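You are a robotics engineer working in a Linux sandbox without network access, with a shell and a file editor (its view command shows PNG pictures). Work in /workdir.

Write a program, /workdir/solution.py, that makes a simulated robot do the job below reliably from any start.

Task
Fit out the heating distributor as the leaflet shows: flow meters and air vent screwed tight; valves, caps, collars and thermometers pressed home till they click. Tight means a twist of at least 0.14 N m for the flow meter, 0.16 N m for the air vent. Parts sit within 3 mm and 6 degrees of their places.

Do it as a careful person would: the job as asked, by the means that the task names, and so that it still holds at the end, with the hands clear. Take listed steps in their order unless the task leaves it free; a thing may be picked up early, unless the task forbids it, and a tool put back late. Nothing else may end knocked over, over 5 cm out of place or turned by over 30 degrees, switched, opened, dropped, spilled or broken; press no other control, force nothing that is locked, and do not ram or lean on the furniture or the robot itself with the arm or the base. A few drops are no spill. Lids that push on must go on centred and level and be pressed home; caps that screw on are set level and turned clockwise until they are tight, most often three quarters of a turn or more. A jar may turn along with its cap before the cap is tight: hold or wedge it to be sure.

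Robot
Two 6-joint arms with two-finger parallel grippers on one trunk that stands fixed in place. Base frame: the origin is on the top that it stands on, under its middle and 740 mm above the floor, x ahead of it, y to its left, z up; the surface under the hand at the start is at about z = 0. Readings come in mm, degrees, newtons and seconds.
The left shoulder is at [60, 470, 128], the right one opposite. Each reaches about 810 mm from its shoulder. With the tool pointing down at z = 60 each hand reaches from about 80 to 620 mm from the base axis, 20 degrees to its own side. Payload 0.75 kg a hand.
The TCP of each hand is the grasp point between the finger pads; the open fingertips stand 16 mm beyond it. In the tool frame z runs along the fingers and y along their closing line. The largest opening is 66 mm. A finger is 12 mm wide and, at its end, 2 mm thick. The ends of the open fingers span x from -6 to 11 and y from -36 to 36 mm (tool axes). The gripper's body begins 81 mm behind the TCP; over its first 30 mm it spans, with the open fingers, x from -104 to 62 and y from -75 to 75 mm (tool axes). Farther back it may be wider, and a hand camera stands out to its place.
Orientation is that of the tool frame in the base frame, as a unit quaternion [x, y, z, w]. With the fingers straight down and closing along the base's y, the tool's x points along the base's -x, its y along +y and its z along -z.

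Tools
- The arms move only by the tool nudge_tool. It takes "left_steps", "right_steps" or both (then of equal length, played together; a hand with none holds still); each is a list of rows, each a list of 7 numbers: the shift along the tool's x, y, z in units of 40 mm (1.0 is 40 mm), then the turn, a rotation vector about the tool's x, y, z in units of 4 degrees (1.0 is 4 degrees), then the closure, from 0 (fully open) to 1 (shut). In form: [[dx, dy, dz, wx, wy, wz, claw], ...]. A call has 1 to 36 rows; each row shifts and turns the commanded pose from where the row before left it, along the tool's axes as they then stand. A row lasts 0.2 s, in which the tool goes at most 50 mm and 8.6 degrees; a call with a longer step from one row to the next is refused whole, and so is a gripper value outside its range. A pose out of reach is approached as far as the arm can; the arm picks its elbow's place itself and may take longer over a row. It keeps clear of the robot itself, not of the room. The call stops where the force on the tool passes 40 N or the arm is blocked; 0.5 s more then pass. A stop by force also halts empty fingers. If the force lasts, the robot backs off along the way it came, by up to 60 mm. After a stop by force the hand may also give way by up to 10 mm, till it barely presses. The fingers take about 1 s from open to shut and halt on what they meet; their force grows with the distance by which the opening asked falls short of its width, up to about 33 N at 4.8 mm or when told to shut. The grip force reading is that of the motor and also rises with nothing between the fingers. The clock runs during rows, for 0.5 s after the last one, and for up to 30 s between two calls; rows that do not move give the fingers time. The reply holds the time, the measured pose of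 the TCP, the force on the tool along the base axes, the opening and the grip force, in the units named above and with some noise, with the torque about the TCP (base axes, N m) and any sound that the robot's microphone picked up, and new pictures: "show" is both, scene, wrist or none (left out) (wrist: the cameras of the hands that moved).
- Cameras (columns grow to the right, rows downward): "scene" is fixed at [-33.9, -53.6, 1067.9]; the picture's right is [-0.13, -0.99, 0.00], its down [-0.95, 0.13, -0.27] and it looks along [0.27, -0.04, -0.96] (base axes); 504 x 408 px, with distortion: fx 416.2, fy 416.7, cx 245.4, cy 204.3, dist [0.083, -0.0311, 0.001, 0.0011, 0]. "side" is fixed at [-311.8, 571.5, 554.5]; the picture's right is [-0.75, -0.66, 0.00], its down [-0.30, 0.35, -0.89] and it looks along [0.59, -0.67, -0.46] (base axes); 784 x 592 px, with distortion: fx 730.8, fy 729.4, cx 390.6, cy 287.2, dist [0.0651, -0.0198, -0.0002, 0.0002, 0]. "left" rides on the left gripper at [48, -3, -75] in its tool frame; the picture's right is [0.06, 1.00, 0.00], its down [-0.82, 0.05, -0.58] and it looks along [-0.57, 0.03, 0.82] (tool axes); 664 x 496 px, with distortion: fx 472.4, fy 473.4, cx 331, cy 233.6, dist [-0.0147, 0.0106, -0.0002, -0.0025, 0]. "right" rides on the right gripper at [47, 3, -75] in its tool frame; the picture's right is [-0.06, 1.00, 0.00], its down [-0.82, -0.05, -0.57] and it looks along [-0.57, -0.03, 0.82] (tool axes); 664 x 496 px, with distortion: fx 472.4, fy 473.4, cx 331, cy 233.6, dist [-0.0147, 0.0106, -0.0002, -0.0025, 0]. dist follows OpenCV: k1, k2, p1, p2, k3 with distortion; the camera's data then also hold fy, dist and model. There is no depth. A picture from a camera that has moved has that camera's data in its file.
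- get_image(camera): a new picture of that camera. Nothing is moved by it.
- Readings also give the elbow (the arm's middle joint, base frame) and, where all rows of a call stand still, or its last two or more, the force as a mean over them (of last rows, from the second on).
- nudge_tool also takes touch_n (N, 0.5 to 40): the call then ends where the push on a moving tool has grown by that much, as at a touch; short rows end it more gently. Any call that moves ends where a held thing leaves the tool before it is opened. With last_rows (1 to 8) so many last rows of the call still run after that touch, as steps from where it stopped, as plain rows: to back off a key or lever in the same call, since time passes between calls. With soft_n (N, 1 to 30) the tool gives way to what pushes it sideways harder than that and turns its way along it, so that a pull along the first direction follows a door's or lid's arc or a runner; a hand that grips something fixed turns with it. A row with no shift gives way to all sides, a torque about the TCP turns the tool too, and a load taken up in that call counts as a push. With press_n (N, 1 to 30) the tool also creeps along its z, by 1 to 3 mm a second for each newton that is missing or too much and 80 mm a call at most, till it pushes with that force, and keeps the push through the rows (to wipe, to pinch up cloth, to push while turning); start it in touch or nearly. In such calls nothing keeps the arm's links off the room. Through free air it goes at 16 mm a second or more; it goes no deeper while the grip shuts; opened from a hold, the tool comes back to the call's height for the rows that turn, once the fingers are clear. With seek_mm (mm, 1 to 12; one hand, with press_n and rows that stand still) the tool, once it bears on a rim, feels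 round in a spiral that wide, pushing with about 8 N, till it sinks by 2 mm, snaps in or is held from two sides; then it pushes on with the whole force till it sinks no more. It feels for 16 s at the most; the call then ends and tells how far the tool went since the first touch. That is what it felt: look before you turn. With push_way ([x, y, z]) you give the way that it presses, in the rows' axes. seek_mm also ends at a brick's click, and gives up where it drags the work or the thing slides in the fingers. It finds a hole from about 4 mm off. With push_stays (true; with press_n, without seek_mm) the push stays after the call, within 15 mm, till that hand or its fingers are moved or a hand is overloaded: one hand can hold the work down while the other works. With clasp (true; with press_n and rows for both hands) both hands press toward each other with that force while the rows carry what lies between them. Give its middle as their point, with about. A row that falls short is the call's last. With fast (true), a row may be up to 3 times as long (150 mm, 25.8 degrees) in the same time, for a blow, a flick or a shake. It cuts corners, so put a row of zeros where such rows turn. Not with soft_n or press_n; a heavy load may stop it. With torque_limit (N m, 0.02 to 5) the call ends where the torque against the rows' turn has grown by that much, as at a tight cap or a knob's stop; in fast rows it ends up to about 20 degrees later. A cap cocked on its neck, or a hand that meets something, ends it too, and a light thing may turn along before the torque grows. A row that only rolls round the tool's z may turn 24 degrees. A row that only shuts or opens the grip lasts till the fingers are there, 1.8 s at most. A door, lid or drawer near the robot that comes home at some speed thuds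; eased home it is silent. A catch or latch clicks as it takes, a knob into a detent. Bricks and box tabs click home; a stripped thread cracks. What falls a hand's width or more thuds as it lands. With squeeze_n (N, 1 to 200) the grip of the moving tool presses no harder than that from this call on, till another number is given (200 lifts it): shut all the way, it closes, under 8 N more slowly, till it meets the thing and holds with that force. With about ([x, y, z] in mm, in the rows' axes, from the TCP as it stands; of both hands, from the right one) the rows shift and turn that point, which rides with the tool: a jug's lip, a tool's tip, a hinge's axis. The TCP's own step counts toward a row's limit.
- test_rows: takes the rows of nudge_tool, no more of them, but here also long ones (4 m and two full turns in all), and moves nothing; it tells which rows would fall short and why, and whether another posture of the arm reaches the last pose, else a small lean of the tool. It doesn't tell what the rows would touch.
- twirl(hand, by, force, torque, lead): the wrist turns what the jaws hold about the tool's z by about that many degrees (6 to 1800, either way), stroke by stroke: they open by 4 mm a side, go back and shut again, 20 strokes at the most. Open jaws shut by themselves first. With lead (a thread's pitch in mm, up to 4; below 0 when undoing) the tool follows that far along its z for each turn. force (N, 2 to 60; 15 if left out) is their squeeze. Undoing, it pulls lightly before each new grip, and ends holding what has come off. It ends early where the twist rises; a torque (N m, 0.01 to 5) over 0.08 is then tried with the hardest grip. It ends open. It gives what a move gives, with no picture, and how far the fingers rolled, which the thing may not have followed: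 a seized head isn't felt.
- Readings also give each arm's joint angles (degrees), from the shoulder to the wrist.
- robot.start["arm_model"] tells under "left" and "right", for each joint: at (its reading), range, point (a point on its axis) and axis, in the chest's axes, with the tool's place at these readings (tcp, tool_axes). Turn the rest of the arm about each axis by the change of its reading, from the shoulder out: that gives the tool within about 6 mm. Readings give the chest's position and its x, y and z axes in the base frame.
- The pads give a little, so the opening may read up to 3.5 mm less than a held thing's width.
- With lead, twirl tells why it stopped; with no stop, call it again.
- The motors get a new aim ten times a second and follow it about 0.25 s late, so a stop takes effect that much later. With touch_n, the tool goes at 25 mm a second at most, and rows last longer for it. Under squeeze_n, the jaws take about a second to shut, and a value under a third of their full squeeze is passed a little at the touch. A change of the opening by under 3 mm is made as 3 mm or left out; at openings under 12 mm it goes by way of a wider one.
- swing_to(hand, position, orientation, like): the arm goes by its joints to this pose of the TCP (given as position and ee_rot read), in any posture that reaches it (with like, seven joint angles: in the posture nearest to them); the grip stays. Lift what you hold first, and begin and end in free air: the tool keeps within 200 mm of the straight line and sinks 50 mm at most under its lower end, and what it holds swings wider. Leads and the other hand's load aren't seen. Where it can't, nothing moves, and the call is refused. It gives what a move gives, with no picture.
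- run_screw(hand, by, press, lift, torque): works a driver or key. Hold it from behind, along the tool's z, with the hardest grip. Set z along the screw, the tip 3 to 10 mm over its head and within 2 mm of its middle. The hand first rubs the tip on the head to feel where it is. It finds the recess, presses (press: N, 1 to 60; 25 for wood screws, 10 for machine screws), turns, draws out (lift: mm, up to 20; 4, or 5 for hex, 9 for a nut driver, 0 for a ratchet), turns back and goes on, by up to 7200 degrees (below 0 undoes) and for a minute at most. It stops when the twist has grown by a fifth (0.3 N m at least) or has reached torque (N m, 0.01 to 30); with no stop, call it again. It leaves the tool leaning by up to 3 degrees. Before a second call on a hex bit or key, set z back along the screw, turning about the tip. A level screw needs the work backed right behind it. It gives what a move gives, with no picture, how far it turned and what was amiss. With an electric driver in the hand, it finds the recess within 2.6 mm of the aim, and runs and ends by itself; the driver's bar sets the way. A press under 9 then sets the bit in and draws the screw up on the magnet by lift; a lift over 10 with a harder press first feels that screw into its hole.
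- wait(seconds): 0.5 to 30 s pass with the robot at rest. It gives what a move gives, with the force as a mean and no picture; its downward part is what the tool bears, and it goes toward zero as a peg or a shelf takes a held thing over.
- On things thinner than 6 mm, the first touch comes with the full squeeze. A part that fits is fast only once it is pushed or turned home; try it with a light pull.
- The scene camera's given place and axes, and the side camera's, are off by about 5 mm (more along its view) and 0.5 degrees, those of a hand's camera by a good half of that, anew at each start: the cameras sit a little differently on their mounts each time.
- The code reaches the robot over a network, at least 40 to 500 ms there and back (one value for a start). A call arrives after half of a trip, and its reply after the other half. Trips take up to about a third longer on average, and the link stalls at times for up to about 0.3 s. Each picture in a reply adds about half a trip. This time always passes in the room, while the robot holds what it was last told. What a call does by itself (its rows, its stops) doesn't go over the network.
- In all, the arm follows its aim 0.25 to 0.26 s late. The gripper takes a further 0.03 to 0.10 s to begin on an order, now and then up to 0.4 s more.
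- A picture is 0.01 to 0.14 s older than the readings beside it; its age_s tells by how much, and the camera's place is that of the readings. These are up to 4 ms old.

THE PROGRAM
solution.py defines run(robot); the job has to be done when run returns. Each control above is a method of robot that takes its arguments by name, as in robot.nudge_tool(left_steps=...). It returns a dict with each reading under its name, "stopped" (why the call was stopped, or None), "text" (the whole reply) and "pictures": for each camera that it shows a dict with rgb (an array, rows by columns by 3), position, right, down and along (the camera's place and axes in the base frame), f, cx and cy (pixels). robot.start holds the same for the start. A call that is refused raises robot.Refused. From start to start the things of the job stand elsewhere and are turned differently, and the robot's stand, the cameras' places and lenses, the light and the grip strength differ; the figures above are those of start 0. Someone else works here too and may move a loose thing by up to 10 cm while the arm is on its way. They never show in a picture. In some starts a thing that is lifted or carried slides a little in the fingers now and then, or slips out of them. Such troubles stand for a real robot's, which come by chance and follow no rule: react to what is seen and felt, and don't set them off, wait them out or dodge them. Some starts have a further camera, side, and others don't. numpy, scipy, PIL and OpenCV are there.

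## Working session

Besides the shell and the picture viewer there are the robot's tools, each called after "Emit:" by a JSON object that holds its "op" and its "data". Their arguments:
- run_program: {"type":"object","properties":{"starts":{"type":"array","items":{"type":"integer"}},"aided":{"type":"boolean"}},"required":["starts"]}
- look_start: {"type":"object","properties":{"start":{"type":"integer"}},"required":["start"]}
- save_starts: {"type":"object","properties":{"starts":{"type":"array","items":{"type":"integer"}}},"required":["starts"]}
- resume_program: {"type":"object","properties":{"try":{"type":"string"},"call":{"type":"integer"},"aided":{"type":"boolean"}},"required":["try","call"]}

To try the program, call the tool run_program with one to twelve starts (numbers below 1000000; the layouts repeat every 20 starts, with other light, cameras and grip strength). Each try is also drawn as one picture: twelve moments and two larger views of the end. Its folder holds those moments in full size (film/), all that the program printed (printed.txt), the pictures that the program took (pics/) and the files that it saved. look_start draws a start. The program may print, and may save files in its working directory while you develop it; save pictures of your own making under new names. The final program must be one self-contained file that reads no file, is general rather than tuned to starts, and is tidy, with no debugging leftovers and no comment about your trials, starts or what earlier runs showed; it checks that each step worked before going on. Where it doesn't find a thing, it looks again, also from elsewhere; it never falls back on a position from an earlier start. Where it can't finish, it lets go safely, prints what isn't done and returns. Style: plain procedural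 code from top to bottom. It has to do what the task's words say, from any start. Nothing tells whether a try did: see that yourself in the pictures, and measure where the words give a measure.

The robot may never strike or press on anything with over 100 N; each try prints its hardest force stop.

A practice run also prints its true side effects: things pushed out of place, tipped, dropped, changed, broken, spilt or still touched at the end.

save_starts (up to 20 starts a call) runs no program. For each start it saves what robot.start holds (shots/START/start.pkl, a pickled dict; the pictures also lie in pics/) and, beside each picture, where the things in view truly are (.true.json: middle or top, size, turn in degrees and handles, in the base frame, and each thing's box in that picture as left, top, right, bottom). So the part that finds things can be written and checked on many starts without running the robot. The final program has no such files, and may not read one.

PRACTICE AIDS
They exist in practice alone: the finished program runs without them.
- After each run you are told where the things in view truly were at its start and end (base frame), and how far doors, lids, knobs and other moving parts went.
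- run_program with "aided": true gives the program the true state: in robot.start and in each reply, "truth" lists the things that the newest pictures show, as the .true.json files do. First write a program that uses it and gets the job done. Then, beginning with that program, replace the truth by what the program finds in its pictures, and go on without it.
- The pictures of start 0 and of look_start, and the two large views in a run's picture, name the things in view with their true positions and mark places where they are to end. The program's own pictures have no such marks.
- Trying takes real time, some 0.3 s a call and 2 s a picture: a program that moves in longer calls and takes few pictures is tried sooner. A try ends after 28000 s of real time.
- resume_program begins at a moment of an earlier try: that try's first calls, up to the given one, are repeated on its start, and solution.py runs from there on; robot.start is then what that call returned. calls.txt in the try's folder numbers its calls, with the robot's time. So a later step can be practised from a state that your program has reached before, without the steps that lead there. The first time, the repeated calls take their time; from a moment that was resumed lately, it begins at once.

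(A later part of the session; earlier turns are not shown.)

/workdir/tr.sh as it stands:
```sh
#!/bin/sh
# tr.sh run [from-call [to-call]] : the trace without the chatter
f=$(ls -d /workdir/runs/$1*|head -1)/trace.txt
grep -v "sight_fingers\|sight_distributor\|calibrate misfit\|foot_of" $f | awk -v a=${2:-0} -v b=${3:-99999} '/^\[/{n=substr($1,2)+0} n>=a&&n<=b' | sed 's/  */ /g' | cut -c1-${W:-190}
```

Emit:
{"op": "run_program", "data": {"starts": [14,15,16,17,18,19], "aided": true}}

```text
start 14: the program ran to its end; ended at 1490 s after 399 calls; force stops 0; side effects: mf valve2 is still touched; picture: runs/020_start14/film.png
truly, at the start (base frame, mm): heating distributor middle [294.0, -9.0, 47.0], turned -88.0 degrees; valve insert middle [336.0, 402.0, 21.0], turned -92.0 degrees; valve cap middle [266.0, 404.0, 18.0], turned -92.0 degrees; flow meter middle [330.0, -237.0, 37.0], turned -90.0 degrees; locking collar middle [232.0, -233.0, 10.0], turned 12.0 degrees; valve insert middle [375.0, 240.0, 15.0], turned -73.0 degrees; valve cap middle [273.0, 265.0, 18.0], turned 82.0 degrees; flow meter middle [307.0, -287.0, 16.0], turned -154.0 degrees; locking collar middle [255.0, -293.0, 10.0], turned -43.0 degrees; valve insert middle [227.0, 217.0, 15.0], turned 119.0 degrees; valve cap middle [374.0, 268.0, 18.0], turned 91.0 degrees; flow meter middle [330.0, -393.0, 37.0], turned -90.0 degrees; locking collar middle [260.0, -393.0, 10.0], turned -90.0 degrees; air vent middle [400.0, -393.0, 37.0], turned -90.0 degrees; red thermometer middle [400.0, -237.0, 23.0], turned -90.0 degrees; blue thermometer middle [404.0, 322.0, 23.0], turned -92.0 degrees
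truly, at the end (base frame, mm): heating distributor middle [295.0, -10.0, 47.0], turned -89.0 degrees; valve insert middle [336.0, 402.0, 21.0], turned -92.0 degrees; valve cap middle [266.0, 404.0, 18.0], turned -92.0 degrees; flow meter middle [336.0, -71.0, 105.0], turned -83.0 degrees; locking collar middle [335.0, -15.0, 96.0], turned 70.0 degrees; valve insert middle [375.0, 240.0, 16.0], turned -73.0 degrees; valve cap middle [273.0, 265.0, 18.0], turned 82.0 degrees; flow meter middle [334.0, 41.0, 105.0], turned -157.0 degrees; locking collar middle [336.0, -71.0, 96.0], turned 8.0 degrees; valve insert middle [272.0, 321.0, 58.0], turned -30.0 degrees; valve cap middle [374.0, 268.0, 18.0], turned 91.0 degrees; flow meter middle [335.0, -15.0, 105.0], turned -89.0 degrees; locking collar middle [334.0, 41.0, 96.0], turned 37.0 degrees; air vent middle [337.0, -127.0, 105.0], turned -43.0 degrees; red thermometer middle [399.0, -237.0, 23.0], turned -90.0 degrees; blue thermometer middle [404.0, 322.0, 23.0], turned -92.0 degrees
[51] Setback: no free way back
[357] Setback: the part does not lie in the fingers as it should
[364] Setback: the part does not lie in the fingers as it should
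[372] Setback: the part does not lie in the fingers as it should
[380] Setback: the part does not lie in the fingers as it should
[388] Setback: the part does not lie in the fingers as it should
[396] Setback: the part does not lie in the fingers as it should
[396] Stopped: the valve insert could not be fitted
[399] Setback: the part does not lie in the fingers as it should
[399] Not done: valve insert, valve insert, valve insert, cap, cap, cap, red thermometer, blue thermometer
calls 399 sim 1489 wall 2269 cpu 311

start 15: the program ran to its end; ended at 1822 s after 537 calls; force stops 0; side effects: none; picture: runs/020_start15/film.png
truly, at the start (base frame, mm): heating distributor middle [306.0, 4.0, 47.0], turned -89.0 degrees; valve insert middle [337.0, 395.0, 21.0], turned -90.0 degrees; valve cap middle [267.0, 396.0, 18.0], turned -90.0 degrees; flow meter middle [312.0, -253.0, 16.0], turned 139.0 degrees; locking collar middle [260.0, -237.0, 10.0], turned -90.0 degrees; valve insert middle [359.0, 303.0, 15.0], turned 3.0 degrees; valve cap middle [254.0, 297.0, 18.0], turned -93.0 degrees; flow meter middle [364.0, -346.0, 16.0], turned 132.0 degrees; locking collar middle [260.0, -315.0, 10.0], turned -90.0 degrees; valve insert middle [393.0, 254.0, 16.0], turned -12.0 degrees; valve cap middle [266.0, 240.0, 18.0], turned -90.0 degrees; flow meter middle [330.0, -393.0, 37.0], turned -90.0 degrees; locking collar middle [260.0, -393.0, 10.0], turned -90.0 degrees; air vent middle [400.0, -393.0, 37.0], turned -90.0 degrees; red thermometer middle [400.0, -237.0, 23.0], turned -90.0 degrees; blue thermometer middle [407.0, 317.0, 23.0], turned -90.0 degrees
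truly, at the end (base frame, mm): heating distributor middle [307.0, 3.0, 47.0], turned -88.0 degrees; valve insert middle [269.0, -60.0, 89.0], turned -171.0 degrees; valve cap middle [269.0, -60.0, 99.0], turned -96.0 degrees; flow meter middle [347.0, -2.0, 105.0], turned -161.0 degrees; locking collar middle [349.0, -58.0, 96.0], turned -129.0 degrees; valve insert middle [266.0, 52.0, 89.0], turned 68.0 degrees; valve cap middle [267.0, -4.0, 99.0], turned -161.0 degrees; flow meter middle [346.0, 54.0, 105.0], turned -174.0 degrees; locking collar middle [347.0, -2.0, 96.0], turned -30.0 degrees; valve insert middle [267.0, -4.0, 89.0], turned -81.0 degrees; valve cap middle [266.0, 52.0, 99.0], turned -73.0 degrees; flow meter middle [349.0, -58.0, 105.0], turned -91.0 degrees; locking collar middle [346.0, 54.0, 96.0], turned 51.0 degrees; air vent middle [351.0, -114.0, 105.0], turned -33.0 degrees; red thermometer middle [344.0, 110.0, 91.0], turned -87.0 degrees; blue thermometer middle [264.0, 108.0, 91.0], turned -154.0 degrees
[537] The distributor is fitted out.
calls 537 sim 1822 wall 2943 cpu 344

start 16: the program ran to its end; ended at 2072 s after 653 calls; force stops 0; side effects: none; picture: runs/020_start16/film.png
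truly, at the start (base frame, mm): heating distributor middle [300.0, 10.0, 47.0], turned -90.0 degrees; valve insert middle [330.0, 393.0, 21.0], turned -90.0 degrees; valve cap middle [260.0, 393.0, 18.0], turned -90.0 degrees; flow meter middle [346.0, -270.0, 16.0], turned -133.0 degrees; locking collar middle [304.0, -336.0, 10.0], turned 129.0 degrees; valve insert middle [266.0, 212.0, 16.0], turned 108.0 degrees; valve cap middle [245.0, 295.0, 18.0], turned 163.0 degrees; flow meter middle [336.0, -188.0, 19.0], turned 152.0 degrees; locking collar middle [238.0, -340.0, 10.0], turned -15.0 degrees; valve insert middle [310.0, 210.0, 16.0], turned 92.0 degrees; valve cap middle [332.0, 271.0, 18.0], turned 104.0 degrees; flow meter middle [327.0, -390.0, 37.0], turned -89.0 degrees; locking collar middle [257.0, -392.0, 10.0], turned -89.0 degrees; air vent middle [397.0, -388.0, 37.0], turned -89.0 degrees; red thermometer middle [393.0, -232.0, 23.0], turned -89.0 degrees; blue thermometer middle [400.0, 315.0, 23.0], turned -90.0 degrees
truly, at the end (base frame, mm): heating distributor middle [303.0, 14.0, 47.0], turned -87.0 degrees; valve insert middle [260.0, 63.0, 89.0], turned -85.0 degrees; valve cap middle [266.0, -49.0, 99.0], turned 142.0 degrees; flow meter middle [343.0, 10.0, 105.0], turned -177.0 degrees; locking collar middle [346.0, -46.0, 96.0], turned 108.0 degrees; valve insert middle [266.0, -49.0, 89.0], turned 107.0 degrees; valve cap middle [263.0, 7.0, 99.0], turned 109.0 degrees; flow meter middle [346.0, -46.0, 105.0], turned -101.0 degrees; locking collar middle [343.0, 10.0, 96.0], turned 77.0 degrees; valve insert middle [263.0, 7.0, 89.0], turned 131.0 degrees; valve cap middle [260.0, 63.0, 99.0], turned 99.0 degrees; flow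 meter middle [340.0, 66.0, 105.0], turned -64.0 degrees; locking collar middle [340.0, 66.0, 96.0], turned -100.0 degrees; air vent middle [348.0, -101.0, 105.0], turned 69.0 degrees; red thermometer middle [338.0, 122.0, 91.0], turned -82.0 degrees; blue thermometer middle [258.0, 119.0, 92.0], turned -88.0 degrees
[470] Setback: the arm was stopped: stopped in row 6 (left hand): the held thing left the tool; the commanded pose is now the measured one
[653] The distributor is fitted out.
calls 653 sim 2072 wall 3340 cpu 438

start 17: the program ran to its end; ended at 1807 s after 632 calls; force stops 1, the hardest at 40 N; side effects: none; picture: runs/020_start17/film.png
truly, at the start (base frame, mm): heating distributor middle [306.0, -56.0, 47.0], turned -87.0 degrees; valve insert middle [332.0, 355.0, 21.0], turned -89.0 degrees; valve cap middle [262.0, 354.0, 18.0], turned -89.0 degrees; flow meter middle [345.0, -320.0, 16.0], turned 172.0 degrees; locking collar middle [291.0, -276.0, 10.0], turned 64.0 degrees; valve insert middle [317.0, 170.0, 16.0], turned -20.0 degrees; valve cap middle [263.0, 276.0, 18.0], turned -89.0 degrees; flow meter middle [330.0, -365.0, 37.0], turned -90.0 degrees; locking collar middle [280.0, -363.0, 10.0], turned 119.0 degrees; valve insert middle [344.0, 238.0, 16.0], turned -96.0 degrees; valve cap middle [273.0, 226.0, 18.0], turned -5.0 degrees; flow meter middle [330.0, -443.0, 37.0], turned -90.0 degrees; locking collar middle [260.0, -443.0, 10.0], turned -90.0 degrees; air vent middle [400.0, -443.0, 37.0], turned -90.0 degrees; red thermometer middle [400.0, -287.0, 23.0], turned -90.0 degrees; blue thermometer middle [403.0, 278.0, 23.0], turned -89.0 degrees
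truly, at the end (base frame, mm): heating distributor middle [306.0, -57.0, 47.0], turned -87.0 degrees; valve insert middle [266.0, -65.0, 89.0], turned -97.0 degrees; valve cap middle [269.0, -121.0, 99.0], turned -65.0 degrees; flow meter middle [349.0, -117.0, 105.0], turned -69.0 degrees; locking collar middle [346.0, -61.0, 96.0], turned 122.0 degrees; valve cap middle [266.0, -65.0, 99.0], turned -158.0 degrees; flow meter middle [346.0, -61.0, 105.0], turned -81.0 degrees; locking collar middle [349.0, -117.0, 96.0], turned 113.0 degrees; valve insert middle [269.0, -121.0, 89.0], turned -176.0 degrees; valve cap middle [264.0, -9.0, 99.0], turned 23.0 degrees; flow meter middle [344.0, -5.0, 105.0], turned -58.0 degrees; locking collar middle [344.0, -5.0, 96.0], turned 40.0 degrees; air vent middle [352.0, -173.0, 105.0], turned -35.0 degrees; red thermometer middle [341.0, 51.0, 92.0], turned -102.0 degrees; blue thermometer middle [261.0, 47.0, 91.0], turned -97.0 degrees; plant bay light switch middle [460.0, -605.0, 344.0], turned to 18.0 degrees (shut 0.0, open 18.0)
truly, parts that move: plant bay light switch turns from 0 (shut) to 18 (open) degrees: 18 at the start, 18 to 18 on the way, 18 at the end
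[338] Setback: the collar is not where it was
[632] The distributor is fitted out.
calls 632 sim 1807 wall 2816 cpu 377

start 18: the program ran to its end; ended at 2077 s after 634 calls; force stops 1, the hardest at 40 N; side effects: none; picture: runs/020_start18/film.png
truly, at the start (base frame, mm): heating distributor middle [309.0, 7.0, 47.0], turned -87.0 degrees; valve insert middle [336.0, 396.0, 21.0], turned -91.0 degrees; valve cap middle [266.0, 397.0, 18.0], turned -91.0 degrees; flow meter middle [371.0, -343.0, 16.0], turned 18.0 degrees; locking collar middle [254.0, -209.0, 10.0], turned -54.0 degrees; valve insert middle [376.0, 249.0, 16.0], turned 29.0 degrees; valve cap middle [245.0, 316.0, 18.0], turned 27.0 degrees; flow meter middle [318.0, -353.0, 16.0], turned -61.0 degrees; locking collar middle [261.0, -294.0, 10.0], turned -52.0 degrees; valve insert middle [283.0, 279.0, 16.0], turned -78.0 degrees; valve cap middle [263.0, 241.0, 18.0], turned -91.0 degrees; flow meter middle [330.0, -393.0, 37.0], turned -90.0 degrees; locking collar middle [260.0, -393.0, 10.0], turned -90.0 degrees; air vent middle [400.0, -393.0, 37.0], turned -90.0 degrees; red thermometer middle [400.0, -237.0, 23.0], turned -90.0 degrees; blue thermometer middle [405.0, 317.0, 23.0], turned -91.0 degrees
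truly, at the end (base frame, mm): heating distributor middle [310.0, 6.0, 47.0], turned -87.0 degrees; valve insert middle [270.0, -2.0, 89.0], turned -114.0 degrees; valve cap middle [273.0, -58.0, 99.0], turned 157.0 degrees; flow meter middle [350.0, 2.0, 105.0], turned -130.0 degrees; locking collar middle [353.0, -54.0, 96.0], turned -91.0 degrees; valve insert middle [268.0, 54.0, 89.0], turned -158.0 degrees; valve cap middle [270.0, -2.0, 99.0], turned -42.0 degrees; flow meter middle [353.0, -54.0, 105.0], turned -162.0 degrees; locking collar middle [350.0, 2.0, 96.0], turned -2.0 degrees; valve insert middle [273.0, -58.0, 89.0], turned -171.0 degrees; valve cap middle [268.0, 54.0, 99.0], turned -91.0 degrees; flow meter middle [347.0, 58.0, 105.0], turned -79.0 degrees; locking collar middle [347.0, 58.0, 96.0], turned 54.0 degrees; air vent middle [356.0, -110.0, 105.0], turned -21.0 degrees; red thermometer middle [345.0, 114.0, 91.0], turned 11.0 degrees; blue thermometer middle [265.0, 110.0, 92.0], turned -147.0 degrees
[385] Setback: the arm was stopped: stopped in row 4 (left hand): the held thing left the tool; the commanded pose is now the measured one
[434] Setback: the arm was stopped: stopped in row 5 (left hand): the held thing left the tool; the commanded pose is now the measured one
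[634] The distributor is fitted out.
calls 634 sim 2077 wall 3405 cpu 478

start 19: the program ran to its end; ended at 1781 s after 552 calls; force stops 0; side effects: none; picture: runs/020_start19/film.png
truly, at the start (base frame, mm): heating distributor middle [290.0, 42.0, 47.0], turned -92.0 degrees; valve insert middle [331.0, 450.0, 21.0], turned -91.0 degrees; valve cap middle [261.0, 451.0, 18.0], turned -91.0 degrees; flow meter middle [341.0, -216.0, 16.0], turned -128.0 degrees; locking collar middle [270.0, -193.0, 10.0], turned 100.0 degrees; valve insert middle [316.0, 346.0, 16.0], turned 122.0 degrees; valve cap middle [247.0, 339.0, 18.0], turned 51.0 degrees; flow meter middle [330.0, -265.0, 37.0], turned -90.0 degrees; locking collar middle [244.0, -272.0, 10.0], turned 98.0 degrees; valve insert middle [360.0, 309.0, 16.0], turned -41.0 degrees; valve cap middle [264.0, 261.0, 18.0], turned -61.0 degrees; flow meter middle [330.0, -343.0, 37.0], turned -90.0 degrees; locking collar middle [260.0, -343.0, 10.0], turned -90.0 degrees; air vent middle [400.0, -343.0, 37.0], turned -90.0 degrees; red thermometer middle [400.0, -187.0, 23.0], turned -90.0 degrees; blue thermometer middle [399.0, 371.0, 23.0], turned -91.0 degrees
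truly, at the end (base frame, mm): heating distributor middle [291.0, 39.0, 47.0], turned -93.0 degrees; valve insert middle [248.0, -20.0, 89.0], turned 166.0 degrees; valve cap middle [248.0, -20.0, 99.0], turned -73.0 degrees; flow meter middle [328.0, -25.0, 105.0], turned 175.0 degrees; locking collar middle [328.0, -25.0, 96.0], turned 145.0 degrees; valve insert middle [251.0, 36.0, 89.0], turned 143.0 degrees; valve cap middle [254.0, 91.0, 99.0], turned -9.0 degrees; flow meter middle [331.0, 31.0, 105.0], turned -34.0 degrees; locking collar middle [331.0, 31.0, 96.0], turned 172.0 degrees; valve insert middle [254.0, 91.0, 89.0], turned 33.0 degrees; valve cap middle [251.0, 36.0, 99.0], turned -36.0 degrees; flow meter middle [334.0, 87.0, 105.0], turned -12.0 degrees; locking collar middle [334.0, 87.0, 96.0], turned -106.0 degrees; air vent middle [325.0, -81.0, 105.0], turned -31.0 degrees; red thermometer middle [337.0, 143.0, 91.0], turned -89.0 degrees; blue thermometer middle [257.0, 148.0, 91.0], turned -87.0 degrees
[552] The distributor is fitted out.
calls 552 sim 1781 wall 2837 cpu 347
```

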